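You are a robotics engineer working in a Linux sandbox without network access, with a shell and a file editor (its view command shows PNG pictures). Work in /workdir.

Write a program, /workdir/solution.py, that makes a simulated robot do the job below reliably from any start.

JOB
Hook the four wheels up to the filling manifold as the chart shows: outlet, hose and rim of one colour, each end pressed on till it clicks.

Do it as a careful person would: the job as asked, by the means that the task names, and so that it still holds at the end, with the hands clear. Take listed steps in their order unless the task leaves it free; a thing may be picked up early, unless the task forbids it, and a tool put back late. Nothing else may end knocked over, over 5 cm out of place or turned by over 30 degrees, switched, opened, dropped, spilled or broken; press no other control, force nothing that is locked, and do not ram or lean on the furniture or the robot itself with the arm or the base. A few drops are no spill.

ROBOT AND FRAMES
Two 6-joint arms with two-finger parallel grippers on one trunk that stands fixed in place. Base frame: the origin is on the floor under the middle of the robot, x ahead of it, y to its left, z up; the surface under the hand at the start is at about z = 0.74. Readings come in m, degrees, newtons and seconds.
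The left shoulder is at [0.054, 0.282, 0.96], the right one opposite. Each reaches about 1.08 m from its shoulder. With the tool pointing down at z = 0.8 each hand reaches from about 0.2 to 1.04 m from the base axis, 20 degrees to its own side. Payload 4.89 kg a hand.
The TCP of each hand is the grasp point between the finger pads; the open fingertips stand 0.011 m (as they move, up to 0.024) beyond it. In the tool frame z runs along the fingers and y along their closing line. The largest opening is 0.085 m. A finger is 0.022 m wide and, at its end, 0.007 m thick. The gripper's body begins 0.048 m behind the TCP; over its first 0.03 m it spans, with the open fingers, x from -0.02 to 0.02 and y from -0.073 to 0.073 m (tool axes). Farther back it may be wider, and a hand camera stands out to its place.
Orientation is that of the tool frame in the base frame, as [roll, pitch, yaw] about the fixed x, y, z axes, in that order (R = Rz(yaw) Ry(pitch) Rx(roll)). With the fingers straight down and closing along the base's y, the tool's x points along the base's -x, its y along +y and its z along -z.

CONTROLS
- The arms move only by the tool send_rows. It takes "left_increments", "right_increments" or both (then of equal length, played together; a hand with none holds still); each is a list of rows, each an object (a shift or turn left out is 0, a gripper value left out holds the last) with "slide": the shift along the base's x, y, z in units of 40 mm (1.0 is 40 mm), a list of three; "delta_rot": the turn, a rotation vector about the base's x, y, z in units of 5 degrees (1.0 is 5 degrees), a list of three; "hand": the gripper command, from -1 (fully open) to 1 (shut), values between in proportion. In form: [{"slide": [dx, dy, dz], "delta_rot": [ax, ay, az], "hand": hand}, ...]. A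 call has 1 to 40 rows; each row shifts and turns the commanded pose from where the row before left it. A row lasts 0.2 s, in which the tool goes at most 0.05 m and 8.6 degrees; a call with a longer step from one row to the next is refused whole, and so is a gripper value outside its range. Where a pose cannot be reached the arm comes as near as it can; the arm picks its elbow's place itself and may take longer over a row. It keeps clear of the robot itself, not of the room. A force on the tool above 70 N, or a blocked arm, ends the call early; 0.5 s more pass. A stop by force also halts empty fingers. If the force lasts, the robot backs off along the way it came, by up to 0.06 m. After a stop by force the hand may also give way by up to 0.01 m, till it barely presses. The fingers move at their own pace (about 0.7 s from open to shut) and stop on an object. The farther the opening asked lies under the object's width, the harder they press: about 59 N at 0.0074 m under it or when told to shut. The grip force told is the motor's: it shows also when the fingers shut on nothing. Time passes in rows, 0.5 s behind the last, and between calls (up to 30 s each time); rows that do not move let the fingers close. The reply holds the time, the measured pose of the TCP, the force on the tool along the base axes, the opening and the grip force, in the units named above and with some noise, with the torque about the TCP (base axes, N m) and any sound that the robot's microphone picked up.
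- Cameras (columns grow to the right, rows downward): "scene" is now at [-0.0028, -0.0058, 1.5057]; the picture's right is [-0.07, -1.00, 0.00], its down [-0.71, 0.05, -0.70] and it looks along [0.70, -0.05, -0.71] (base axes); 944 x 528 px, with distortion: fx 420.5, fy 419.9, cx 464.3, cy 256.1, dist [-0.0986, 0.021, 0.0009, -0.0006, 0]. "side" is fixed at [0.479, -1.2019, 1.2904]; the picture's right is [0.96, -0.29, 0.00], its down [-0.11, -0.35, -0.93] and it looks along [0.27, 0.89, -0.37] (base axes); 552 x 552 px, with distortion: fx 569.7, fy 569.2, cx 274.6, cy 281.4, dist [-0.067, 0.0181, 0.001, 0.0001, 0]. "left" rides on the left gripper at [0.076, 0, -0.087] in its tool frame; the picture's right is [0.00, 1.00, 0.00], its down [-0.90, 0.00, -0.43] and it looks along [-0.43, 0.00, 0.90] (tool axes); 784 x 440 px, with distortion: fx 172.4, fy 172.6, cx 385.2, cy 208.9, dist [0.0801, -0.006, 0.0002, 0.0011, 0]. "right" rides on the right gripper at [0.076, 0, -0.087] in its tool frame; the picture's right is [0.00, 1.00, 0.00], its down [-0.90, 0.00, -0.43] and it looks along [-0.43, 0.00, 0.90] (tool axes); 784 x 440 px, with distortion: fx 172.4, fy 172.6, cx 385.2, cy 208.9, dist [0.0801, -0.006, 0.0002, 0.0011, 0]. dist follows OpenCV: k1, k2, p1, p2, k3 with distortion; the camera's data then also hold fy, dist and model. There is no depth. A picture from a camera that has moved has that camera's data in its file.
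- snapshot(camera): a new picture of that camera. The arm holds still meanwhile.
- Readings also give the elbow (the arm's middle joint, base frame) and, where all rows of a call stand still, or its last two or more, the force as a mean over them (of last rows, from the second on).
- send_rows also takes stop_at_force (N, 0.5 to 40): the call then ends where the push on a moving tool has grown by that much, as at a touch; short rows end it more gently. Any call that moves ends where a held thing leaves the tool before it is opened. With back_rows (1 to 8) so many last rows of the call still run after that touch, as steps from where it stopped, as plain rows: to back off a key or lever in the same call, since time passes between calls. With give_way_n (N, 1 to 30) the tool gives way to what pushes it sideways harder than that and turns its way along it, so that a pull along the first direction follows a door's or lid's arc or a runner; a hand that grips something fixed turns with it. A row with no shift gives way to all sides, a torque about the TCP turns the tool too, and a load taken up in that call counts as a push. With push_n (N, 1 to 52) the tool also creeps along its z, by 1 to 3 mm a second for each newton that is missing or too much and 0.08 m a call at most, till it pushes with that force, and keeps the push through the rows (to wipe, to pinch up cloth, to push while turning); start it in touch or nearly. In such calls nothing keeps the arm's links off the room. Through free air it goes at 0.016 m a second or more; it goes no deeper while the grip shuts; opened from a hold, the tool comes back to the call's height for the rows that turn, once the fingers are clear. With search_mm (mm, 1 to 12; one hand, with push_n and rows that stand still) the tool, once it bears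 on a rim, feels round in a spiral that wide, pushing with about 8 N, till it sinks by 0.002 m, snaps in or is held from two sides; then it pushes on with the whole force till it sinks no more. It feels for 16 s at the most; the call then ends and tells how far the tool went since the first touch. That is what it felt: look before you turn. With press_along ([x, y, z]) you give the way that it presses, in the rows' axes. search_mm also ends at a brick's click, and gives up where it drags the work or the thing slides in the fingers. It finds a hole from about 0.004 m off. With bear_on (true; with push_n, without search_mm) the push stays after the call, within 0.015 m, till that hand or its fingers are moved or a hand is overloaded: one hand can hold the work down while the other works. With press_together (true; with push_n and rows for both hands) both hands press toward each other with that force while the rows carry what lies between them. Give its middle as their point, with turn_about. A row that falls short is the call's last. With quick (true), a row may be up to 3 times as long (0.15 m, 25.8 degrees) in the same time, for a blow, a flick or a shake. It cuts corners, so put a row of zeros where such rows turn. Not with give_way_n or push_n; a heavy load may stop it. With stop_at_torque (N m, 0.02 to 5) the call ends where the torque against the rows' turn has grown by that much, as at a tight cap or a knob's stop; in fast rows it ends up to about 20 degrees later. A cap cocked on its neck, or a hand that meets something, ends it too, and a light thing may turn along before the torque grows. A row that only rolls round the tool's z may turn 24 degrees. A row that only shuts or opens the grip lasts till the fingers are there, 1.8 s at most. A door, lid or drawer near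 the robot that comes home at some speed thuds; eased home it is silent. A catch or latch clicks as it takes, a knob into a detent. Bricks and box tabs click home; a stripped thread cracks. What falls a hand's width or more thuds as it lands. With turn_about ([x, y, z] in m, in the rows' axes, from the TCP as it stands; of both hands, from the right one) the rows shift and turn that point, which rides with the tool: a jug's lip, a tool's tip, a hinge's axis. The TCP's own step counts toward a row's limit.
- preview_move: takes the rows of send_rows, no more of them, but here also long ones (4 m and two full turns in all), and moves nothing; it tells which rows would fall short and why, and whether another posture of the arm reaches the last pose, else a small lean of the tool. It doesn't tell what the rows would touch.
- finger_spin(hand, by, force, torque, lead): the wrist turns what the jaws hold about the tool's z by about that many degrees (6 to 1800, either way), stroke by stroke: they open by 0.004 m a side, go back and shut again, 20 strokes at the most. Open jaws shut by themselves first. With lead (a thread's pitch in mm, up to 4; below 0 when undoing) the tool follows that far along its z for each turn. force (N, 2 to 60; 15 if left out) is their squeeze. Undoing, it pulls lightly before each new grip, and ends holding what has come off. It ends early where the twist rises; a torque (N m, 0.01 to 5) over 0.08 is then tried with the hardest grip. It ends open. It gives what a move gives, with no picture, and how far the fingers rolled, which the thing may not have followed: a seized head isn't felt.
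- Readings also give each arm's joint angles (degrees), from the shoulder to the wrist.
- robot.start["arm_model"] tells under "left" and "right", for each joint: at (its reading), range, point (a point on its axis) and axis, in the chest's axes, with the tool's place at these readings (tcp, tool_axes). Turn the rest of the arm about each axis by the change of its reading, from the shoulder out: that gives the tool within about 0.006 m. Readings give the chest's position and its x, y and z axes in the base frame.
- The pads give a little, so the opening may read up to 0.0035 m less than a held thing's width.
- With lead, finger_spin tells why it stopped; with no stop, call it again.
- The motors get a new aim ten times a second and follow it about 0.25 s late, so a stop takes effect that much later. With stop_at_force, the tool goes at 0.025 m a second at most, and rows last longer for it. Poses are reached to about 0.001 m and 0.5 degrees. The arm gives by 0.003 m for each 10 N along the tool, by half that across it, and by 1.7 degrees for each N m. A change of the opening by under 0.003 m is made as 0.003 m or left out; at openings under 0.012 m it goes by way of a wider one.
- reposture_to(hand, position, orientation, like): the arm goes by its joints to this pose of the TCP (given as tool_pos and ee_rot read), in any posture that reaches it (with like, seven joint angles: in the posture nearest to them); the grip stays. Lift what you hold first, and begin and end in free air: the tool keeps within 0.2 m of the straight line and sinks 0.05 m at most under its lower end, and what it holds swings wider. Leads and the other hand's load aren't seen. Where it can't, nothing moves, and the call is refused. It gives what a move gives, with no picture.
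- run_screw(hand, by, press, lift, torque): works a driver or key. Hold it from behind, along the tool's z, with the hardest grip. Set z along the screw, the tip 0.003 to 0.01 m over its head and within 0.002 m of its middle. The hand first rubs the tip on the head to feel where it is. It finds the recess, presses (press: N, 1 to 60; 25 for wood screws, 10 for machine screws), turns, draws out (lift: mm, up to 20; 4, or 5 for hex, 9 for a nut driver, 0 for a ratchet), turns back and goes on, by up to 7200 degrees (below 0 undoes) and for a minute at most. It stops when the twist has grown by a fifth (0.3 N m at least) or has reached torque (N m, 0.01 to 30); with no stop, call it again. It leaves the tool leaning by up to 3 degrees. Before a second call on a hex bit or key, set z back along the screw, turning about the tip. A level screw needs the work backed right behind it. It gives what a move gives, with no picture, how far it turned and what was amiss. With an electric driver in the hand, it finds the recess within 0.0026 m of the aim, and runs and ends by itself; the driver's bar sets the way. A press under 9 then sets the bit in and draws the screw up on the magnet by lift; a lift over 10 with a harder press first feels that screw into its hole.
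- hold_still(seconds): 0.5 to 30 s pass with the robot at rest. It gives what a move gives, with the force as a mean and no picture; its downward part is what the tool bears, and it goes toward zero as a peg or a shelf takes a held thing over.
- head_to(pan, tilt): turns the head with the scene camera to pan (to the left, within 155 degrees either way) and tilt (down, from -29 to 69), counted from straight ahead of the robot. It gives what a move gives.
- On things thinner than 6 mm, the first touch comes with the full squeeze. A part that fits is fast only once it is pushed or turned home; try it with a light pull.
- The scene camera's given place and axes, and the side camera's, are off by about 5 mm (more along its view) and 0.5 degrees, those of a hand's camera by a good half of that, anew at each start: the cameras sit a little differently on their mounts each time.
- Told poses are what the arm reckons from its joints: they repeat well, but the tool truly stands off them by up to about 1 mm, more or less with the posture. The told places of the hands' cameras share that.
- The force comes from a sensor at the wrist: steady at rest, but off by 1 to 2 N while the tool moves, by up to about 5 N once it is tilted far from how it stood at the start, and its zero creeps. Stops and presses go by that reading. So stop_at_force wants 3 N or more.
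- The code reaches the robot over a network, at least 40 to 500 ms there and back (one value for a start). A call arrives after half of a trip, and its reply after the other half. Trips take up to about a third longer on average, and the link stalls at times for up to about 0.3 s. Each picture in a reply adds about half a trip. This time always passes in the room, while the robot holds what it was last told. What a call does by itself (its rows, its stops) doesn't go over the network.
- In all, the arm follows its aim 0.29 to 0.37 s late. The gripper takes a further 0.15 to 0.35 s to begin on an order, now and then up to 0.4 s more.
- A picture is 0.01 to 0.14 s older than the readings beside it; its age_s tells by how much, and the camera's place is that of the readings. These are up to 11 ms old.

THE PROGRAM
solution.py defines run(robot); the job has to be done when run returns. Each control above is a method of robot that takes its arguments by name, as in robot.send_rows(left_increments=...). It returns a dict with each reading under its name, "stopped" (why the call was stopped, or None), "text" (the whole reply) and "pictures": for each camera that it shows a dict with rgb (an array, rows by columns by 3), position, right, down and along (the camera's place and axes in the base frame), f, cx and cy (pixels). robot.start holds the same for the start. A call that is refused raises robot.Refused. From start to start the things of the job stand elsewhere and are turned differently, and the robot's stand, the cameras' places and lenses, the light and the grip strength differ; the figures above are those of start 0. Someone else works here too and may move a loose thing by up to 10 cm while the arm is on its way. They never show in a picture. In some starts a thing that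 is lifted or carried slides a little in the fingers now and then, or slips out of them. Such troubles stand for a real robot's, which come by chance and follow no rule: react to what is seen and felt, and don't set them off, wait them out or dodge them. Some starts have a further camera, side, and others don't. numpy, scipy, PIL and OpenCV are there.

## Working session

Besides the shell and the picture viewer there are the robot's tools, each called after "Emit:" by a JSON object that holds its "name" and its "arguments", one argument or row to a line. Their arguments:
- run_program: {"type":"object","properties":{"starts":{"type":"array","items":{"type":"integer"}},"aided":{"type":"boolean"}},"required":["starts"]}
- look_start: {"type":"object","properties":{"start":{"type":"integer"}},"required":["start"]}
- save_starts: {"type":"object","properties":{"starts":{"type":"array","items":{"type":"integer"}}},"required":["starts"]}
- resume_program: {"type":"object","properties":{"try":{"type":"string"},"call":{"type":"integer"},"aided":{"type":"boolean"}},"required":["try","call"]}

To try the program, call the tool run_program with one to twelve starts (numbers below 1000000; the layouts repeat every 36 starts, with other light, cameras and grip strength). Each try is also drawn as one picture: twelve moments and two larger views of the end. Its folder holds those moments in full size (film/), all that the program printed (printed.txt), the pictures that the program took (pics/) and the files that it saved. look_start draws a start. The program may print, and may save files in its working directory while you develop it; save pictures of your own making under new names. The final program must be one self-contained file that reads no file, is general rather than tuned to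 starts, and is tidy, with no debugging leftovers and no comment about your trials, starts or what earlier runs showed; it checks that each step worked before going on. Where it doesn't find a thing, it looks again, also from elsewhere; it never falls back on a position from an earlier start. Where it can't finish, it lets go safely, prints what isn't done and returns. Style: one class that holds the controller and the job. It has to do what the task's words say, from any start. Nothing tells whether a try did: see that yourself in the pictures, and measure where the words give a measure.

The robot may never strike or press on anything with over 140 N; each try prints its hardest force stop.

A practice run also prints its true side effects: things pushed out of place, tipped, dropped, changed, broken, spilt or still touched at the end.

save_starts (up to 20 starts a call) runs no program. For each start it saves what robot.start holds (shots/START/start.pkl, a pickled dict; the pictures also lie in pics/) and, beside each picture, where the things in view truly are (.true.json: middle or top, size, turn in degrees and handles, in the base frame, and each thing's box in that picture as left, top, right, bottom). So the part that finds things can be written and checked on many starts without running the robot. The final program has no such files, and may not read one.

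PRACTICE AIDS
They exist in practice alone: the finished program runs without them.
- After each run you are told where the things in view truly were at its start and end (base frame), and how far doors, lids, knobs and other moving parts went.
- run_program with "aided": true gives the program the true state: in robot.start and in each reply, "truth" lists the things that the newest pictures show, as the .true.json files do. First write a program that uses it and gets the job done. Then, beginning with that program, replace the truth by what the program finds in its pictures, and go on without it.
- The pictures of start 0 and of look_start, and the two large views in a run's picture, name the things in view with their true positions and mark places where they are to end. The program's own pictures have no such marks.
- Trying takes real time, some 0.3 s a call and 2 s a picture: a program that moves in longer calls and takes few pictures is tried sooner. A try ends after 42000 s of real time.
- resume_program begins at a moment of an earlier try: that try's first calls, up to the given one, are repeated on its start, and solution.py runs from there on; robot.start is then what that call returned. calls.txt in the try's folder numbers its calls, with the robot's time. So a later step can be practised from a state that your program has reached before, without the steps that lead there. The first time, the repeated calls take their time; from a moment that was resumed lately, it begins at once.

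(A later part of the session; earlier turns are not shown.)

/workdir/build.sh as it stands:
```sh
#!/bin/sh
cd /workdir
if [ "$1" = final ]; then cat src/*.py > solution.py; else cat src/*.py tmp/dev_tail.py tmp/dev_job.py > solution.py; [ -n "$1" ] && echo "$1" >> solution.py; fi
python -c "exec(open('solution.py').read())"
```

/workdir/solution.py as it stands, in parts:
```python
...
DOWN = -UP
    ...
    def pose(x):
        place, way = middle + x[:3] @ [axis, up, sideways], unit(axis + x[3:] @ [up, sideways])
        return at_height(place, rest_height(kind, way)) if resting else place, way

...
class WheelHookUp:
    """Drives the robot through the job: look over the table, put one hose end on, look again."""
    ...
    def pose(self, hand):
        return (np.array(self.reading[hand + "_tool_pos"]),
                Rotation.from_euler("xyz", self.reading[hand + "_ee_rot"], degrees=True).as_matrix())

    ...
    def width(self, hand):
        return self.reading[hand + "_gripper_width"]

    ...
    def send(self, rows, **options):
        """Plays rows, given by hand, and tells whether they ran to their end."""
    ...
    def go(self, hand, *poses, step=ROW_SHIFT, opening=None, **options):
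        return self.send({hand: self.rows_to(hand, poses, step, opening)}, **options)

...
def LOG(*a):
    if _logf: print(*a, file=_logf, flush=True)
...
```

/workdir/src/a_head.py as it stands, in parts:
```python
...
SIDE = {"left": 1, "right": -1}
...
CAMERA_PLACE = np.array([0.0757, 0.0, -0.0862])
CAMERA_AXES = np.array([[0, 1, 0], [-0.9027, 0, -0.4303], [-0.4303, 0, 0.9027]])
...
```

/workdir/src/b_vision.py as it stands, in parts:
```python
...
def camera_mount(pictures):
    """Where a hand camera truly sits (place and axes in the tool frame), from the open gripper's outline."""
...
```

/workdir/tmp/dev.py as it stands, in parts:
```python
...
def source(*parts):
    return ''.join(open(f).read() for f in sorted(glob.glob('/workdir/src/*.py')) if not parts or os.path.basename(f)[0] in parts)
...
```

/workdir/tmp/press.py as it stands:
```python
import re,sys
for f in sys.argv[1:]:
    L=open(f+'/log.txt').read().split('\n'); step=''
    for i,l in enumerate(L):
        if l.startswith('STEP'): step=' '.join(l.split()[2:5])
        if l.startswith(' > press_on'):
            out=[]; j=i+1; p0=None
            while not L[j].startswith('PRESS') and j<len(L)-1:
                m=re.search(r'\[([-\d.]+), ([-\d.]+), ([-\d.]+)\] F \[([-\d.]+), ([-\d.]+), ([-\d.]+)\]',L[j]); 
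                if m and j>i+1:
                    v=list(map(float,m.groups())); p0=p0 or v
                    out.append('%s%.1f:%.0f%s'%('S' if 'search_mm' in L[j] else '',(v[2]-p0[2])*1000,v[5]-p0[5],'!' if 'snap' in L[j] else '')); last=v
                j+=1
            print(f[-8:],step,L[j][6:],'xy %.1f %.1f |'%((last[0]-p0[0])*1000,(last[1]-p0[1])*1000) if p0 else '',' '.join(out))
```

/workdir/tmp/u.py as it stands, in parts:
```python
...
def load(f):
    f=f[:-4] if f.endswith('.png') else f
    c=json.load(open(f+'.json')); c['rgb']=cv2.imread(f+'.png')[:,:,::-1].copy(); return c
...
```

View /workdir/tmp/o.png

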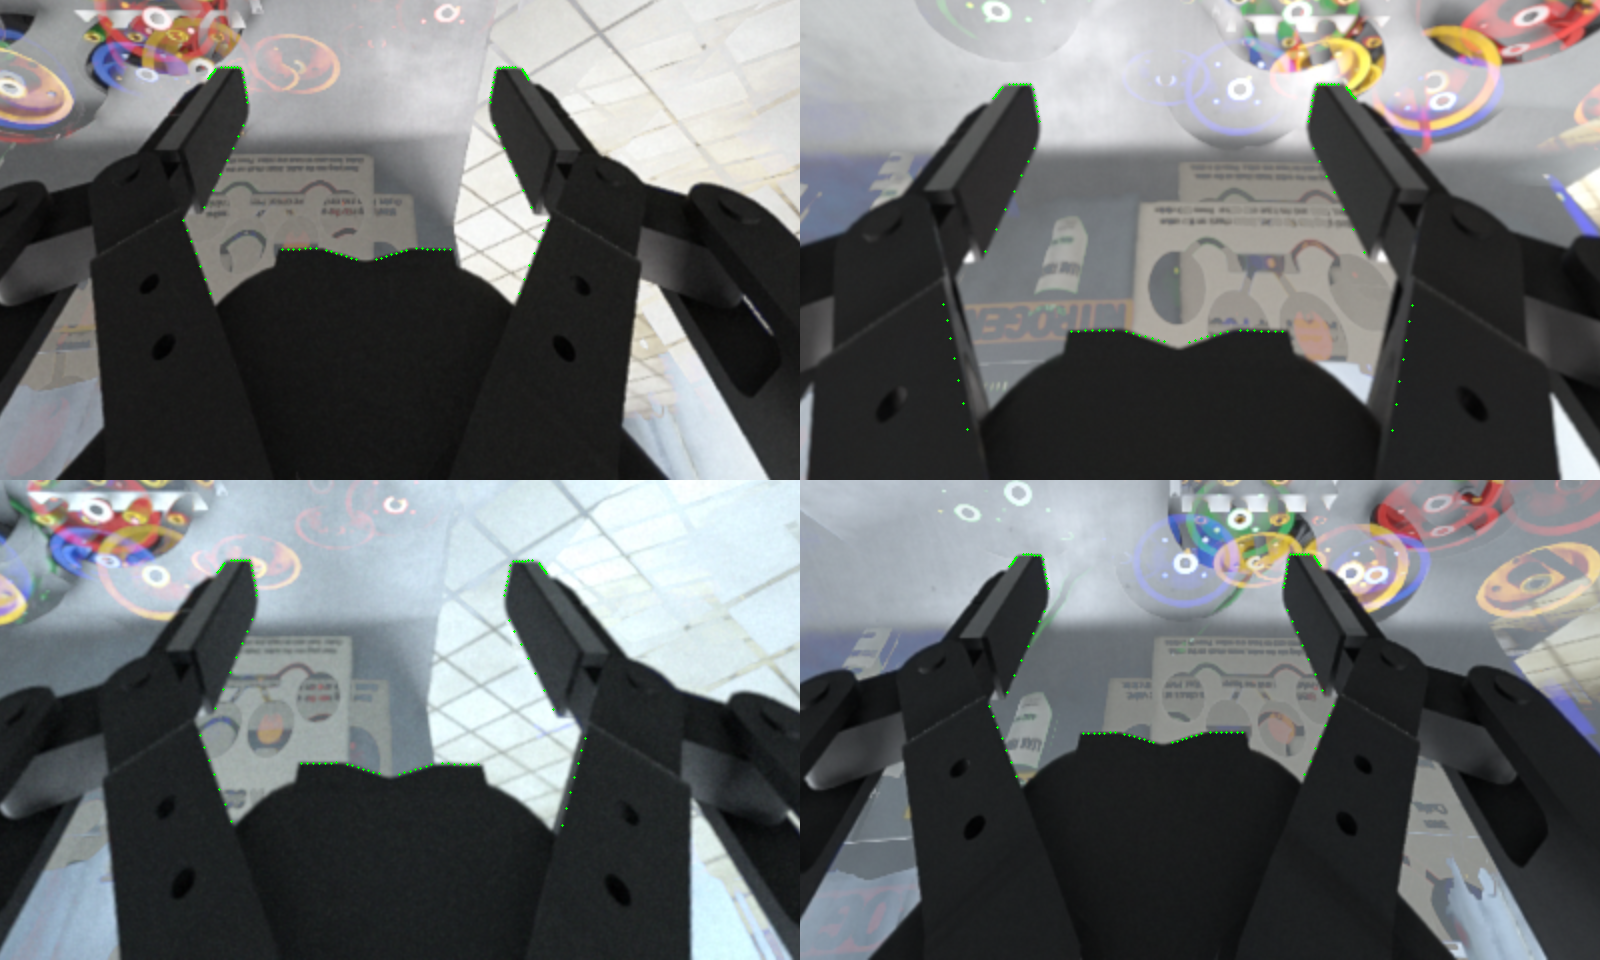

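```bash
cd /workdir && python tmp/press.py runs/020_start{48,38,62,66} | cut -c1-250; grep -n 'STEP 1 ' -A75 runs/020_start48/log.txt | cut -c1-200
```

```text
_start48 right red plug False  xy -5.6 2.9 | 0.0:0 0.0:-0 -4.2:1 S-18.2:1 -18.0:0 26.3:-1
_start48 right red plug False  xy -7.6 6.0 | 0.0:0 -0.1:0 -3.8:1 S-17.7:1 -17.6:1 25.6:-0
_start48 right red plug False  xy -0.5 -0.5 | 0.0:0 0.1:0 -15.4:4 -15.4:1 -14.8:0 25.9:-1
_start48 right red plug True {('red', 'plug'): -50} xy -4.4 2.7 | 0.0:0 0.0:-0 -5.2:0 -5.8:5 -6.7:7 -13.4:3 -15.5:4 -15.7:7 -15.8:12 -15.8:17 -15.9:23 -15.8:28 -15.8:33 -15.9:38 -15.9:42 -16.9:46 -26.5:34 -25.5:3 -25.5:2 -25.1:0
_start48 left yellow plug True {('red', 'plug'): -50} xy -0.5 1.4 | 0.0:0 0.1:-0 -7.7:1 -7.7:5 -7.9:12 -11.8:8 -12.3:12 -12.9:19 -13.0:23 -14.2:26 -14.2:32 -14.4:37 -19.1:35! -18.5:0 -18.4:2 -18.4:1
_start48 left yellow chuck True {('red', 'plug'): -50} xy -3.7 0.7 | 0.0:0 0.1:-0 -6.0:1 S-7.9:2 -7.6:2 -7.6:7 -7.7:12 -7.9:17 -8.8:20 -8.9:25 -12.7:22! -13.2:0 -13.2:0 -13.2:-3
_start48 right blue plug True {('red', 'plug'): -50} xy -1.0 -0.4 | 0.0:0 0.0:-0 -7.0:-1 -7.0:4 -7.5:9 -11.9:8 -12.0:12 -12.7:17 -13.9:23 -14.0:28 -14.1:32 -18.7:30! -18.1:-3 -18.1:1 -18.1:-1 -18.1:0
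_start48 right blue chuck True {('red', 'plug'): -50} xy -1.5 0.5 | 0.0:0 0.0:-0 -7.5:1 -7.5:6 -7.6:11 -8.7:16 -8.9:20 -9.8:23 -10.0:28 -13.8:26! -14.7:-1 -14.6:-0
_start48 right green chuck True {('red', 'plug'): -50} xy -6.8 2.5 | 0.0:0 0.1:-0 -4.8:2 S-7.0:-1 -7.5:-2 -7.6:5 -7.7:11 -7.7:16 -9.2:20 -9.3:27 -13.2:24! -12.4:-6 -12.8:2
_start48 left green plug True {('red', 'plug'): -50} xy 0.1 0.2 | 0.0:0 -0.2:-0 -11.2:-3 -11.2:1 -11.7:5 -13.4:8 -14.2:12 -15.2:16 -15.9:21 -19.8:18! -19.9:23 -20.0:28 -19.7:5 -19.6:3 -19.4:-2
_start48 right red chuck True {('red', 'plug'): -50} xy -0.9 0.6 | 0.0:0 0.2:0 -5.4:1 -5.5:6 -5.7:10 -6.0:14 -7.1:17 -7.5:21 -8.1:23 -8.9:26 -9.1:32 -13.9:30! -13.4:6 -13.3:3 -13.3:1
_start48 left red plug True  xy 0.1 1.1 | 0.0:0 0.1:0 -8.9:0 -9.0:4 -11.8:6 -12.9:9 -13.7:14 -14.6:18 -15.1:21 -19.2:19! -19.2:24 -19.4:29 -19.0:4 -18.8:1
_start38 right yellow plug True  xy 1.9 1.3 | 0.0:0 0.0:0 -6.5:1 -6.9:4 -8.8:6 -12.2:6 -13.2:10 -13.8:14 -15.0:19 -18.1:19 -19.6:22! -19.7:28 -19.5:-1 -19.4:-0
_start38 left yellow chuck True  xy -0.5 1.2 | 0.0:0 0.2:0 -5.6:0 S-9.4:0 -8.7:1 -8.7:6 -8.8:11 -9.1:16 -12.2:16! -13.6:19 -13.7:25 -13.3:2 -13.2:0 -13.2:0
_start38 right blue chuck True  xy 0.2 -0.4 | 0.0:0 0.0:-0 -6.5:1 -6.6:7 -7.4:10 -8.5:14 -9.7:18 -13.2:16! -13.7:21 -13.7:28 -13.4:-0 -13.4:-0 -13.5:-0
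_start38 left blue plug True  xy 0.9 2.5 | 0.0:0 0.1:0 -7.8:-3 -7.8:2 -7.9:6 -8.9:10 -12.7:9 -12.9:15 -13.6:17 -13.7:22 -15.0:23 -15.1:28 -15.2:32 -19.0:32! -18.7:7 -18.6:2 -18.6:1
_start38 right green chuck True  xy -1.6 -0.3 | 0.0:0 -0.1:0 -6.9:1 -7.0:8 -7.4:13 -8.3:18 -10.7:18 -13.0:20! -13.0:25 -12.9:-2 -12.9:0
_start38 left green plug False  xy -5.2 -2.1 | 0.0:0 0.2:0 -4.2:1 S-18.3:2 -18.3:-0 26.2:-1
_start38 left green plug False  xy -6.7 -5.2 | 0.0:0 0.2:-0 -2.7:2 S-16.4:2 -16.4:1 25.1:-1
_start38 left green plug False  xy -1.4 0.6 | 0.0:0 0.1:0 -16.7:0 24.5:-1
_start38 left green plug True {('green', 'plug'): -10} xy -7.9 1.9 | 0.0:0 0.1:-0 -13.2:0 -14.9:2 -16.5:4 -16.7:9 -16.8:14 -17.0:19 -17.1:24 -17.2:28 -17.3:33 -17.2:38 -17.3:41 -17.6:45 -31.8:29 -31.3:4 -31.3:1
_start38 left green plug True  xy 0.3 2.3 | 0.0:0 0.1:0 -10.0:-4 -8.0:5 -10.5:5 -12.6:6 -14.6:9 -15.4:13 -16.0:16 -19.2:16! -20.6:20 -20.6:24 -20.4:5 -20.1:3 -20.0:-3
_start38 left red plug True  xy 2.3 1.1 | 0.0:0 0.1:-0 -5.5:2 -5.6:6 -8.1:7 -8.6:11 -12.8:10 -13.0:16 -13.8:20 -13.9:24 -15.7:26 -15.8:31 -15.9:36 -16.1:41 -19.9:40! -19.2:4 -19.1:2 -19.0:0
_start38 left red chuck True {('red', 'chuck'): -90} xy -8.5 2.3 | 0.0:0 0.0:-0 -4.2:1 S-9.4:-3 -8.6:-2 -8.7:5 -8.9:12 -9.6:17 -10.2:23 -11.5:28 -11.7:35 -11.8:43 -18.2:30 -12.2:-5 -13.4:-1 -14.6:-1 -15.1:-2
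_start62 right green chuck True  xy -15.1 1.7 | 0.0:0 0.0:-0 -6.0:2 S-7.5:8 -7.5:8 -7.6:13 -7.8:20 -9.0:24 -9.2:32 -13.6:30! -12.0:-4 -13.3:0 -13.3:0
_start62 right green plug True  xy -1.3 -1.5 | 0.0:0 0.0:-0 -7.1:-0 -7.0:1 -7.1:7 -10.2:7 -11.2:11 -11.8:15 -12.9:19 -16.9:18! -17.0:24 -17.2:30 -16.6:0 -16.6:0 -16.6:0
_start62 right blue chuck True  xy -2.7 2.0 | 0.0:0 -0.1:-0 -3.2:1 S-7.0:2 -6.5:1 -6.5:6 -6.6:12 -6.7:16 -7.0:22 -8.3:23 -8.5:29 -12.8:27! -12.5:1 -12.5:-0
_start62 right blue plug True {('blue', 'plug'): -30} xy -0.9 0.0 | 0.0:0 0.1:0 -5.3:-0 -5.4:5 -6.7:10 -9.8:9 -10.3:14 -11.3:19 -11.4:24 -11.5:29 -11.6:35 -11.8:41 -12.2:44 -15.1:44 -15.4:48 -15.3:4 -15.2:0
_start62 left yellow plug True  xy -0.4 0.7 | 0.0:0 0.1:0 -7.0:1 -7.1:6 -7.2:12 -11.2:8 -11.7:14 -11.9:18 -12.7:22 -12.8:28 -17.0:26! -17.7:-2 -17.7:-0 -17.7:1
_start62 left yellow chuck True  xy -3.4 3.2 | 0.0:0 0.0:-1 -3.3:1 S-9.0:-3 -8.4:-4 -8.4:2 -8.5:7 -8.7:12 -8.9:17 -9.3:20 -13.4:19! -13.4:24 -13.3:4 -13.2:2
_start62 left red plug True  xy -0.6 0.3 | 0.0:0 0.1:0 -8.0:0 -8.0:4 -8.2:9 -11.8:9 -12.7:15 -13.3:19 -14.2:23 -18.3:21! -18.3:26 -18.1:1 -18.1:2 -18.2:0
_start62 left red chuck True  xy -1.6 1.4 | 0.0:0 -0.7:0 -7.0:0 -7.1:7 -7.3:13 -7.5:17 -8.9:22 -9.6:26 -9.7:31 -14.1:28! -13.7:-2 -13.7:0 -13.8:4
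_start66 right green chuck True  xy -0.7 -0.6 | 0.0:0 0.0:-0 -7.0:1 -7.0:7 -7.4:14 -8.1:17 -9.2:22 -12.2:22 -13.6:25! -13.4:-2 -13.5:1
_start66 left green plug True  xy -1.7 0.5 | 0.0:0 0.2:-0 -10.5:-5 -10.2:-0 -10.4:4 -12.1:5 -12.9:9 -13.5:13 -14.5:17 -17.7:17! -18.5:22 -18.6:27 -18.4:3 -18.4:0
_start66 right blue chuck True {('blue', 'chuck'): 90} xy -1.1 -1.7 | 0.0:0 0.1:0 -5.9:2 -6.0:7 -6.3:11 -6.6:15 -8.0:18 -8.1:24 -9.8:26 -9.9:31 -10.0:36 -10.6:40 -12.6:41 -18.5:35 -18.3:3 -18.3:2 -18.4:1 -18.4:0
_start66 right blue plug True  xy 0.4 -1.9 | 0.0:0 0.1:0 -7.9:2 -7.9:7 -9.4:10 -9.9:13 -14.1:11 -14.3:16 -14.8:21 -15.3:24 -16.2:28 -16.3:33 -20.1:32! -19.9:5 -20.0:0 -19.9:1
_start66 left yellow chuck True  xy -3.5 5.4 | 0.0:0 0.0:-0 -5.4:0 S-8.4:10 -8.3:10 -8.3:13 -8.3:18 -8.4:24 -8.6:28 -13.0:26! -12.9:-0 -12.9:-0 -12.9:0
_start66 left yellow plug True  xy -0.1 -0.7 | 0.0:0 0.1:0 -11.9:1 -12.0:6 -12.5:11 -13.3:14 -13.9:17 -17.7:17! -17.7:21 -17.7:26 -17.6:4 -17.6:1
_start66 left red chuck True  xy -1.1 0.1 | 0.0:0 0.1:-0 -5.3:-0 S-8.5:-0 -7.8:0 -7.9:7 -8.0:14 -8.7:18 -12.7:16! -12.7:22 -12.8:28 -12.6:-0 -12.6:-0 -12.6:0
_start66 left red plug True  xy -0.6 -0.9 | 0.0:0 0.0:0 -7.3:1 -7.3:6 -7.7:11 -11.3:8 -11.8:14 -12.1:16 -12.4:22 -13.3:26 -14.5:30 -14.7:34 -15.3:39 -22.0:31! -21.5:4 -21.4:1
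33:STEP 1 right red plug cost 7.4 | grasp c0.1 slant 45 open 0.036 az -58 at [ 0.66 -0.21  0.75] | seat az -50 c0.0 | hang True land [ 0.68 -0.29]
34- > put_on
35- > take
36-   #14 r t63 24  [0.6432, -0.2117, 1.02] F [1.3, 0.2, 0.1] w 0.0357  
37-   #15 r t67 15  [0.6431, -0.2118, 0.8231] F [1.1, 0.7, 0.5] w 0.0357  
38-   #16 r t70 2 {'stop_at_force': 6} [0.6516, -0.2142, 0.7919] F [1.6, 1.0, 0.1] w 0.0357  
39-   #17 snap right
40-NEAR [ 0.6594 -0.208   0.7524] [-0.48  0.85 -0.21] m0.10 [ 0.7  0.8 -0.1]
41-   #18 r t72 7 {'stop_at_force': 7} [0.6587, -0.2137, 0.7698] F [1.7, 0.8, 0.6] w 0.0357  
42-   #19 r t74 1  [0.6586, -0.2137, 0.7699] F [1.1, 0.4, 0.4] w 0.0194  
43-TAKE [-0.006   0.      0.0174] [0.7  0.   0.71] m0.00 0.0194
44- > carry
45-   #20 r t95 24 {'stop_at_force': 7} [0.7658, -0.2415, 1.2313] F [0.1, 0.2, -1.1] w 0.0194  
46-   #21 r t103 31  [0.7722, 0.0257, 1.0234] F [-0.4, -0.4, 0.2] w 0.0194  
47-CARRY True
48- > line_up
49-   #22 r t106 13  [0.7893, 0.087, 0.904] F [-0.4, -0.6, 0.5] w 0.0194  
50-   #23 snap right
51-LINED [-0.006   0.      0.0174] [0.7  0.   0.71] m0.00 -> [-0.006   0.      0.0174] [0.7  0.   0.71] m0.00 socket [0.8    0.0746 0.808 ]
52-    centre [0.7999 0.0743 0.8894] None
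53- > press_on
54-   #24 r t108 3  [0.7895, 0.0871, 0.8822] F [-0.4, -0.5, 0.4] w 0.0194  
55-   #25 r t110 2 {'stop_at_force': 5} [0.7893, 0.0877, 0.8553] F [-0.5, -0.5, 0.8] w 0.0194  
56-   #26 r t112 3  [0.7893, 0.0877, 0.8553] F [-0.7, -0.3, 0.6] w 0.0194  
57-   #27 r t114 10 {'stop_at_force': 8} [0.7892, 0.0878, 0.8511] F [-1.3, -0.6, 1.7] w 0.0194 stopped in row 6 (right hand): the force on the tool changed 
58-   #28 r t129 5 {'push_n': 10, 'search_mm': 5, 'press_along': [-0.0, -0.0, -1.0]} [0.7827, 0.0906, 0.8371] F [-1.1, -0.5, 1.7] w 0.0179 stopped in row 5 (right hand): it sank and bears again, or i 
59-   #29 r t131 4  [0.783, 0.0904, 0.8373] F [-0.8, -0.8, 1.2] w 0.0179  
60-   #30 r t135 16 {'stop_at_force': 5} [0.7837, 0.0906, 0.8816] F [-0.4, -0.4, -0.5] w 0.0179  
61-PRESS False 
62- > line_up
63-   #31 r t136 3  [0.7893, 0.0865, 0.9035] F [-0.9, -0.4, -0.1] w 0.0179  
64-   #32 snap right
65-LINED [-0.006   0.      0.0174] [0.7  0.   0.71] m0.00 -> [-0.0067  0.      0.0167] [0.7  0.   0.71] m0.00 socket [0.8    0.0746 0.808 ]
66-    centre [0.7999 0.0738 0.8899] None
67- > press_on
68-   #33 r t139 4  [0.7888, 0.0884, 0.8789] F [-0.8, -0.8, 0.7] w 0.0179  
69-   #34 r t141 2 {'stop_at_force': 5} [0.7894, 0.087, 0.8527] F [-0.8, -0.1, 0.6] w 0.0179  
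70-   #35 r t143 3  [0.7893, 0.087, 0.8526] F [-0.8, -0.5, 0.7] w 0.0179  
71-   #36 r t145 10 {'stop_at_force': 8} [0.789, 0.0874, 0.8489] F [-0.5, -0.6, 1.8] w 0.0179 stopped in row 6 (right hand): the force on the tool changed 
72-   #37 r t158 5 {'push_n': 10, 'search_mm': 5, 'press_along': [-0.0, -0.0, -1.0]} [0.7817, 0.0932, 0.835] F [-1.1, -0.5, 1.3] w 0.0179 stopped in row 5 (right hand): it sank and bears again, or i [
73-   #38 r t160 4  [0.7816, 0.0931, 0.8351] F [-0.9, -0.6, 1.2] w 0.0179  
74-   #39 r t164 16 {'stop_at_force': 5} [0.7818, 0.093, 0.8783] F [-0.6, -0.4, 0.1] w 0.0179  
75-PRESS False 
76- > line_up
77-   #40 r t165 4  [0.7891, 0.0874, 0.9023] F [-0.7, -0.2, 0.4] w 0.0179  
78-   #41 snap right
79-LINED [-0.0067  0.      0.0167] [0.7  0.   0.71] m0.00 -> [-0.0075  0.      0.0159] [0.7  0.   0.71] m0.00 socket [0.8    0.0746 0.808 ]
80-    centre [0.7997 0.0748 0.8897] None
81- > press_on
82-   #42 r t168 3  [0.79, 0.0866, 0.8815] F [-0.7, -0.8, 0.2] w 0.0179  
83-   #43 r t170 2 {'stop_at_force': 5} [0.7891, 0.0876, 0.8551] F [-0.4, -0.1, 0.4] w 0.0179  
84-   #44 r t171 3  [0.7892, 0.0876, 0.8552] F [-0.5, -0.2, 0.4] w 0.0179  
85-   #45 r t174 10 {'stop_at_force': 8} [0.7883, 0.0874, 0.8397] F [-2.1, 1.9, 3.9] w 0.0179  
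86-   #46 r t176 4  [0.7884, 0.0875, 0.8397] F [-2.6, 1.1, 1.5] w 0.0179  
87-   #47 r t178 4  [0.7884, 0.0872, 0.8403] F [-0.7, -0.2, 0.6] w 0.0179  
88-   #48 r t182 15 {'stop_at_force': 5} [0.7886, 0.0871, 0.881] F [-1.4, -0.3, -0.2] w 0.0179  
89-PRESS False 
90- > line_up
91-   #49 r t183 3  [0.7893, 0.0868, 0.901] F [-0.8, -0.2, 0.1] w 0.0179  
92-   #50 snap right
93-LINED [-0.0075  0.      0.0159] [0.7  0.   0.71] m0.00 -> [-0.0075  0.      0.0159] [0.7  0.   0.71] m0.00 socket [0.8    0.0746 0.808 ]
94-    centre [0.7999 0.0741 0.8885] None
95- > press_on
96-   #51 r t185 3  [0.7893, 0.0878, 0.8802] F [-0.6, 0.1, 0.8] w 0.0179  
97-   #52 r t188 2 {'stop_at_force': 5} [0.7892, 0.0874, 0.8526] F [-1.1, -0.6, 0.9] w 0.0179  
98-   #53 r t189 3  [0.7892, 0.0874, 0.8526] F [-1.0, -0.5, 0.8] w 0.0179  
99-   #54 r t192 10 {'stop_at_force': 8} [0.7892, 0.0879, 0.8474] F [-0.9, -0.1, 1.1] w 0.0179 stopped in row 8 (right hand): the force on the tool changed 
100-   #55 r t193 4  [0.7886, 0.0883, 0.8468] F [-2.1, -0.1, 6.0] w 0.0179  
101-   #56 r t195 4  [0.7879, 0.0893, 0.8459] F [-3.1, 2.2, 8.2] w 0.0179  
102-   #57 r t197 4  [0.7878, 0.0888, 0.8392] F [-2.9, 1.0, 3.5] w 0.0179  
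103-   #58 r t198 4  [0.7869, 0.0892, 0.8371] F [-4.0, 1.3, 4.8] w 0.0179  
104-   #59 r t200 4  [0.7868, 0.0894, 0.8369] F [-4.3, 0.9, 8.2] w 0.0179  
105-   #60 r t202 4  [0.7866, 0.0895, 0.8368] F [-2.6, 0.0, 13.0] w 0.0179  
106-   #61 r t204 4  [0.7865, 0.0896, 0.8368] F [-3.1, -1.0, 18.2] w 0.0179  
107-   #62 r t205 4  [0.7864, 0.0897, 0.8367] F [-3.9, -1.9, 23.6] w 0.0179  
108-   #63 r t207 4  [0.786, 0.0899, 0.8368] F [-1.5, -2.1, 28.5] w 0.0179  
```

Emit:
{"name": "save_starts", "arguments": {
  "starts": [200,201,202,203,204,205,206,207,208,209,210,211,212,213,214,215,216,217,218,219]
}}

```text
shots/200: start.pkl, pics/000_scene.true.json, pics/000_right.true.json, pics/000_left.true.json, pics/000_side.true.json
shots/201: start.pkl, pics/000_scene.true.json, pics/000_right.true.json, pics/000_left.true.json, pics/000_side.true.json
shots/202: start.pkl, pics/000_scene.true.json, pics/000_right.true.json, pics/000_left.true.json, pics/000_side.true.json
shots/203: start.pkl, pics/000_scene.true.json, pics/000_right.true.json, pics/000_left.true.json, pics/000_side.true.json
shots/204: start.pkl, pics/000_scene.true.json, pics/000_right.true.json, pics/000_left.true.json, pics/000_side.true.json
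shots/205: start.pkl, pics/000_scene.true.json, pics/000_right.true.json, pics/000_left.true.json, pics/000_side.true.json
shots/206: start.pkl, pics/000_scene.true.json, pics/000_right.true.json, pics/000_left.true.json, pics/000_side.true.json
shots/207: start.pkl, pics/000_scene.true.json, pics/000_right.true.json, pics/000_left.true.json, pics/000_side.true.json
shots/208: start.pkl, pics/000_scene.true.json, pics/000_right.true.json, pics/000_left.true.json, pics/000_side.true.json
shots/209: start.pkl, pics/000_scene.true.json, pics/000_right.true.json, pics/000_left.true.json, pics/000_side.true.json
shots/210: start.pkl, pics/000_scene.true.json, pics/000_right.true.json, pics/000_left.true.json, pics/000_side.true.json
shots/211: start.pkl, pics/000_scene.true.json, pics/000_right.true.json, pics/000_left.true.json, pics/000_side.true.json
shots/212: start.pkl, pics/000_scene.true.json, pics/000_right.true.json, pics/000_left.true.json, pics/000_side.true.json
shots/213: start.pkl, pics/000_scene.true.json, pics/000_right.true.json, pics/000_left.true.json, pics/000_side.true.json
shots/214: start.pkl, pics/000_scene.true.json, pics/000_right.true.json, pics/000_left.true.json, pics/000_side.true.json
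shots/215: start.pkl, pics/000_scene.true.json, pics/000_right.true.json, pics/000_left.true.json, pics/000_side.true.json
shots/216: start.pkl, pics/000_scene.true.json, pics/000_right.true.json, pics/000_left.true.json, pics/000_side.true.json
shots/217: start.pkl, pics/000_scene.true.json, pics/000_right.true.json, pics/000_left.true.json, pics/000_side.true.json
shots/218: start.pkl, pics/000_scene.true.json, pics/000_right.true.json, pics/000_left.true.json, pics/000_side.true.json
shots/219: start.pkl, pics/000_scene.true.json, pics/000_right.true.json, pics/000_left.true.json, pics/000_side.true.json
```

```bash
cd /workdir && grep -n 'STEP 9 ' -A48 runs/020_start38/log.txt | cut -c1-200; cat > tmp/m3.py <<'E'
import sys; sys.path.insert(0,'tmp')
from dev import *
exec(source()); G=globals()
for d in sorted(glob.glob('shots/2??')):
    st=pickle.load(open(d+'/start.pkl','rb')); out=d
    for h in SIDE:
        m=camera_mount([st['pictures'][h]]); out+=' | %s %s'%(Rotation.from_matrix(m.axes@CAMERA_AXES.T).as_rotvec(degrees=True).round(2),(1000*(m.place-CAMERA_PLACE)).round(1))
    print(out,list(st['pictures']))
E
python tmp/m3.py; cat shots/200/pics/000_scene.true.json | head -c 1500
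```

```text
531:STEP 9 left green plug cost 1.4 | grasp c0.6 slant 55 open 0.036 az -15 at [0.64 0.02 0.75] | seat az -10 c0.0 | hang False land [ 0.82 -0.32]
532- > put_on
533- > take
534-   #306 l t938 21  [0.6343, 0.0291, 1.0202] F [-0.2, -1.2, -0.8] w 0.0357  
535-   #307 l t942 15  [0.6493, 0.0182, 0.8214] F [-0.1, -1.1, 0.3] w 0.0357  
536-   #308 l t944 2 {'stop_at_force': 6} [0.6507, 0.0173, 0.7888] F [0.2, -1.5, 0.2] w 0.0357  
537-   #309 snap left
538-NEAR [0.6444 0.0207 0.7492] [-0.96  0.26 -0.  ] m0.10 [0.7 1.3 0. ]
539-   #310 l t947 7 {'stop_at_force': 7} [0.6501, 0.0194, 0.7678] F [0.3, -1.8, 0.1] w 0.0357  
540-   #311 l t949 1  [0.6501, 0.0194, 0.7679] F [0.3, -1.6, 0.4] w 0.018  
541-TAKE [-0.0059  0.      0.0186] [0.82 0.   0.57] m0.00 0.018
542- > carry
543-   #312 l t956 15 {'stop_at_force': 7} [0.6561, -0.0283, 0.9175] F [0.3, 2.1, -1.2] w 0.018  
544-   #313 l t964 10 {'stop_at_force': 9} [0.7808, -0.1227, 0.9113] F [0.1, 2.9, -1.4] w 0.018  
545-CARRY True
546- > line_up
547-   #314 l t965 2  [0.7807, -0.1228, 0.9011] F [0.6, 2.9, -0.4] w 0.018  
548-   #315 snap left
549-LINED [-0.0059  0.      0.0186] [0.82 0.   0.57] m0.00 -> [-0.0059  0.      0.0187] [0.82 0.   0.57] m0.00 socket [ 0.7983 -0.1263  0.808 ]
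550-    centre [ 0.7991 -0.126   0.8887] None
551- > press_on
552-   #316 l t967 3  [0.7797, -0.1236, 0.8794] F [0.3, 2.6, -1.3] w 0.018  
553-   #317 l t969 2 {'stop_at_force': 5} [0.78, -0.1226, 0.8534] F [0.8, 2.6, -0.2] w 0.018  
554-   #318 l t971 3  [0.78, -0.1226, 0.8536] F [0.6, 2.5, -0.2] w 0.018  
555-   #319 l t973 10 {'stop_at_force': 8} [0.7798, -0.1225, 0.8492] F [0.4, 3.1, 0.5] w 0.018 stopped in row 7 (left hand): the force on the tool changed  
556-   #320 l t986 5 {'push_n': 10, 'search_mm': 5, 'press_along': [-0.0, -0.0, -1.0]} [0.7745, -0.1243, 0.8351] F [0.3, 2.8, 1.6] w 0.018 stopped in row 5 (left hand): it sank and bears again, or is 
557-   #321 l t988 4  [0.7744, -0.1245, 0.8351] F [-0.1, 2.6, -0.4] w 0.018  
558-   #322 l t992 16 {'stop_at_force': 5} [0.7748, -0.1247, 0.8796] F [0.4, 3.0, -1.4] w 0.018  
559-PRESS False 
560- > line_up
561-   #323 l t993 3  [0.7798, -0.1226, 0.9014] F [0.4, 3.0, -1.5] w 0.018  
562-   #324 snap left
563-LINED [-0.0059  0.      0.0187] [0.82 0.   0.57] m0.00 -> [-0.0074  0.      0.0176] [0.82 0.   0.57] m0.00 socket [ 0.7983 -0.1263  0.808 ]
564-    centre [ 0.7982 -0.1258  0.8909] None
565- > press_on
566-   #325 l t995 4  [0.78, -0.1237, 0.8749] F [0.0, 3.2, -0.7] w 0.018  
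567-   #326 l t998 2 {'stop_at_force': 5} [0.7802, -0.1228, 0.849] F [0.0, 3.1, -0.5] w 0.018  
568-   #327 l t999 3  [0.7802, -0.1228, 0.8492] F [0.0, 3.0, -0.6] w 0.018  
569-   #328 l t1001 10 {'stop_at_force': 8} [0.7801, -0.1229, 0.8463] F [0.1, 3.2, 1.2] w 0.018 stopped in row 6 (left hand): the force on the tool changed  
570-   #329 l t1012 5 {'push_n': 10, 'search_mm': 5, 'press_along': [-0.0, -0.0, -1.0]} [0.7731, -0.1278, 0.8326] F [0.0, 3.3, 1.3] w 0.018 stopped in row 5 (left hand): it sank and bears again, or is
571-   #330 l t1014 4  [0.7731, -0.1278, 0.8326] F [0.3, 3.7, 0.2] w 0.018  
572-   #331 l t1018 16 {'stop_at_force': 5} [0.7735, -0.128, 0.8741] F [-0.1, 3.8, -1.3] w 0.018  
573-PRESS False 
574- > line_up
575-   #332 l t1020 4  [0.779, -0.1226, 0.8994] F [-0.1, 2.8, -1.4] w 0.018  
576-   #333 snap left
577-LINED [-0.0074  0.      0.0176] [0.82 0.   0.57] m0.00 -> [-0.0077  0.      0.0174] [0.82 0.   0.57] m0.00 socket [ 0.7983 -0.1263  0.808 ]
578-    centre [ 0.7974 -0.1258  0.8892] None
579- > press_on
shots/200 | [-0.   -0.02  0.13] [ 5.   1.1 -6.8] | [ 0.   -0.01  0.01] [ 1.2  0.3 -1.4] ['scene', 'right', 'left', 'side']
shots/201 | [-0.    0.01  0.02] [ 2.4 -2.5 -6.2] | [ 0.   -0.01 -0.01] [ 2.9  1.6 -1.5] ['scene', 'right', 'left', 'side']
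shots/202 | [-0.    0.02  0.01] [-1.4 -1.4 -2. ] | [ 0.01 -0.05  0.01] [-4.8 -1.6  5.5] ['scene', 'right', 'left', 'side']
shots/203 | [ 0.   -0.02  0.01] [3.  0.8 2.7] | [ 0.01 -0.07 -0.01] [-2.2 -0.4  0.8] ['scene', 'right', 'left', 'side']
shots/204 | [ 0.    0.04 -0.  ] [-2.4 -1.8  2.1] | [0.   0.01 0.  ] [ 1.6  0.1 -0.5] ['scene', 'right', 'left', 'side']
shots/205 | [-0.   -0.03  0.19] [ 2.4  0.4 -0.7] | [ 0.    0.01 -0.  ] [ 0.2 -3.3 -2. ] ['scene', 'right', 'left', 'side']
shots/206 | [0.01 0.   0.01] [ 0.7 -0.2  3.3] | [ 0.   -0.16  0.01] [2.2 0.5 1.1] ['scene', 'right', 'left', 'side']
shots/207 | [-0.    0.02  0.04] [-1.7  0.4 -3.3] | [ 0.   -0.4   0.13] [-3.8  1.9 -0.4] ['scene', 'right', 'left', 'side']
shots/208 | [ 0.    0.   -0.01] [-1.6 -0.8  2.1] | [ 0.01  0.01 -0.01] [-1.8 -0.3  0.5] ['scene', 'right', 'left', 'side']
shots/209 | [-0.   -0.02  0.16] [-1.5  0.9 -1.8] | [ 0.01 -0.01 -0.  ] [ 0.3 -2.3  0.2] ['scene', 'right', 'left', 'side']
shots/210 | [ 0.   -0.    0.13] [ 2.9 -0.4 -1.7] | [0.   0.   0.01] [ 1.7  1.6 -1.1] ['scene', 'right', 'left', 'side']
shots/211 | [-0.   -0.06  0.01] [ 2.7  0.3 -1.1] | [-0. -0. -0.] [-1.5 -1.2 -4.8] ['scene', 'right', 'left', 'side']
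shots/212 | [0.   0.01 0.03] [ 0.7 -1.   6. ] | [-0.   -0.01 -0.03] [ 1.2 -2.2 -6.2] ['scene', 'right', 'left', 'side']
shots/213 | [-0.   -0.01 -0.02] [-0.1  1.1  6.6] | [ 0.   -0.    0.01] [ 1.5 -0.1 -0.2] ['scene', 'right', 'left', 'side']
shots/214 | [-0.   -0.11 -0.01] [ 2.  -0.9  0.2] | [0.01 0.03 0.  ] [-3.1  2.4  8. ] ['scene', 'right', 'left', 'side']
shots/215 | [-0.   -0.    0.01] [ 0.8  2.2 -1.3] | [0.01 0.03 0.01] [-3.1 -0.1  1.2] ['scene', 'right', 'left', 'side']
shots/216 | [-0.01 -0.02 -0.01] [ 2.1 -2.1 -3.7] | [ 0.  -0.1 -0. ] [-2.7 -3.3 -1.2] ['scene', 'right', 'left', 'side']
shots/217 | [-0.    0.   -0.01] [-0.6 -0.2 -1. ] | [ 0.   -0.44  0.  ] [ 0.6  3.9 -1. ] ['scene', 'right', 'left', 'side']
shots/218 | [ 0.   -0.03  0.04] [-3.  -1.4 -2.5] | [-0.01  0.01 -0.01] [-1.3 -0.8 -2.3] ['scene', 'right', 'left', 'side']
shots/219 | [ 0.   -0.11 -0.  ] [4.  2.9 2.2] | [-0. -0.  0.] [-0.  0.  0.] ['scene', 'right', 'left', 'side']
{"time_s": 0.0, "things": [{"name": "red filling hose", "centre": [0.668, 0.107, 0.751], "corners": [[0.662, 0.327, 0.749], [0.662, 0.327, 0.749], [0.663, -0.112, 0.75], [0.663, -0.112, 0.75]], "top_z": 0.76, "box": [352, 253, 560, 274]}, {"name": "red hose plug", "centre": [0.663, 0.356, 0.749], "size": [0.018, 0.018, 0.058], "yaw": 180.0, "tilt": 90, "foot_top_z": [0.74, 0.758], "box": [326, 251, 353, 260]}, {"name": "red valve chuck", "centre": [0.664, -0.133, 0.749], "size": [0.018, 0.018, 0.043], "yaw": 2.0, "tilt": 88, "foot_top_z": [0.74, 0.759], "box": [559, 268, 581, 277]}, {"name": "green filling hose", "centre": [0.651, -0.123, 0.746], "corners": [[0.666, 0.096, 0.75], [0.629, -0.342, 0.749], [0.629, -0.342, 0.749], [0.666, 0.096, 0.75]], "top_z": 0.751, "box": [460, 262, 674, 297]}, {"name": "green hose plug", "centre":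 [0.668, 0.125, 0.749], "size": [0.018, 0.018, 0.058], "yaw": -92.0, "tilt": 88, "foot_top_z": [0.739, 0.759], "box": [433, 257, 460, 266]}, {"name": "green valve chuck", "centre": [0.629, -0.363, 0.749], "size": [0.018, 0.018, 0.043], "yaw": -177.0, "tilt": 90, "foot_top_z": [0.74, 0.758], "box": [673, 291, 697, 301]}, {"name": "yellow filling hose", "centre": [0.763, 0.274, 0.745], "corners": [[0.789, 0.422, 0.749], [0.732, 0.127, 0.749], [0.732, 0.127, 0.749], [0.789, 0.422, 0.749]], "top_z": 0.749, "box": [327, 212, 449, 241]}, {"name": "yellow hose plug", "centre": [0.795, 0.45, 0.749], "size": [0.018, 0.018, 0.058], "yaw": 177.0, "tilt": 90, "
```

```bash
cd /workdir && sed -n 18,32p runs/020_start48/calls.txt | cut -c1-150; cat > tmp/h_piv.py <<'E'

def _run(robot):
    job = WheelHookUp.__new__(WheelHookUp); job.robot = robot; job.reading = robot.start; job.snaps = 0
    hand = 'right'; name = 'red hose plug'
    def show(tag):
        r = robot.snapshot(camera=hand); robot.snapshot(camera='side' if 'side' in robot.start['pictures'] else 'scene'); robot.snapshot(camera='left')
        t = robot.truth.get(name); p, R = job.pose(hand)
        LOG('TRUTH', tag, t, 'pose', p, R[:, 2], 'in tool', (np.array(t['centre']) - p) @ R, job.width(hand))
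    show('lined')
    p, R = job.pose(hand)
    job.go(hand, (np.array([0.7893, 0.0877, 0.8553]), R), step=0.012); show('over')
    job.go(hand, (np.array([0.7893, 0.0877, 0.8403]), R), step=0.002, stop_at_force=8); show('touch')
    job.send({hand: [{}] * 5}, push_n=10, search_mm=5, press_along=DOWN.tolist()); LOG(job.reading['stopped'], job.reading['text'][-400:]); show('searched')
E
./build.sh; cat tmp/h_piv.py >> solution.py
```

```text
18 72.5 s send_rows
19 74.2 s send_rows
20 95.4 s send_rows
21 102.6 s send_rows
22 106.1 s send_rows
23 106.5 s snapshot
24 108.3 s send_rows
25 110.5 s send_rows
26 112.1 s send_rows
27 114.2 s send_rows
28 129.1 s send_rows
29 130.8 s send_rows
30 135.0 s send_rows
31 136.5 s send_rows
32 136.9 s snapshot
```

Emit:
{"name": "resume_program", "arguments": {
  "try": "020_start48",
  "call": 22,
  "aided": true
}}

```text
start 48: the program ran to its end; ended at 126 s after 15 calls; force stops 0; side effects: fh red hose plug is still touched; picture: runs/022_start48/film.png
truly, at the start (base frame, m): red filling hose middle [0.806, -0.327, 0.764]; red hose plug middle [0.656, -0.202, 0.755], turned 24.0 degrees; red valve chuck middle [0.877, -0.226, 0.798], turned -153.0 degrees; green filling hose middle [0.676, -0.044, 0.744]; green hose plug middle [0.692, 0.205, 0.749], turned 173.0 degrees; green valve chuck middle [0.648, -0.284, 0.749], turned 138.0 degrees; yellow filling hose middle [0.723, 0.272, 0.745]; yellow hose plug middle [0.707, 0.45, 0.749], turned -168.0 degrees; yellow valve chuck middle [0.734, 0.101, 0.749], turned -172.0 degrees; blue filling hose middle [0.724, -0.157, 0.745]; blue hose plug middle [0.728, 0.022, 0.749], turned -173.0 degrees; blue valve chuck middle [0.717, -0.329,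 0.749], turned -179.0 degrees; red-rimmed wheel middle [0.845, 0.272, 0.779], turned -90.0 degrees; green-rimmed wheel middle [0.837, -0.268, 0.779], turned -90.0 degrees
truly, at the end (base frame, m): red filling hose middle [0.865, -0.085, 0.862]; red hose plug middle [0.794, 0.087, 0.823], turned -11.0 degrees; red valve chuck middle [0.816, -0.284, 0.788], turned -85.0 degrees; green filling hose middle [0.676, -0.044, 0.744]; green hose plug middle [0.692, 0.205, 0.749], turned 176.0 degrees; green valve chuck middle [0.648, -0.284, 0.749], turned 170.0 degrees; yellow filling hose middle [0.723, 0.272, 0.745]; yellow hose plug middle [0.707, 0.45, 0.749], turned -168.0 degrees; yellow valve chuck middle [0.734, 0.101, 0.749], turned -172.0 degrees; blue filling hose middle [0.724, -0.157, 0.745]; blue hose plug middle [0.728, 0.022, 0.749], turned -173.0 degrees; blue valve chuck middle [0.717, -0.329, 0.749], turned 178.0 degrees; yellow-rimmed wheel middle [0.965, 0.09, 0.779], turned -94.0 degrees; red-rimmed wheel middle [0.845, 0.272, 0.779], turned -90.0 degrees; blue-rimmed wheel middle [0.95, -0.098, 0.779], turned -90.0 degrees; green-rimmed wheel middle [0.837, -0.268, 0.779], turned -90.0 degrees
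```

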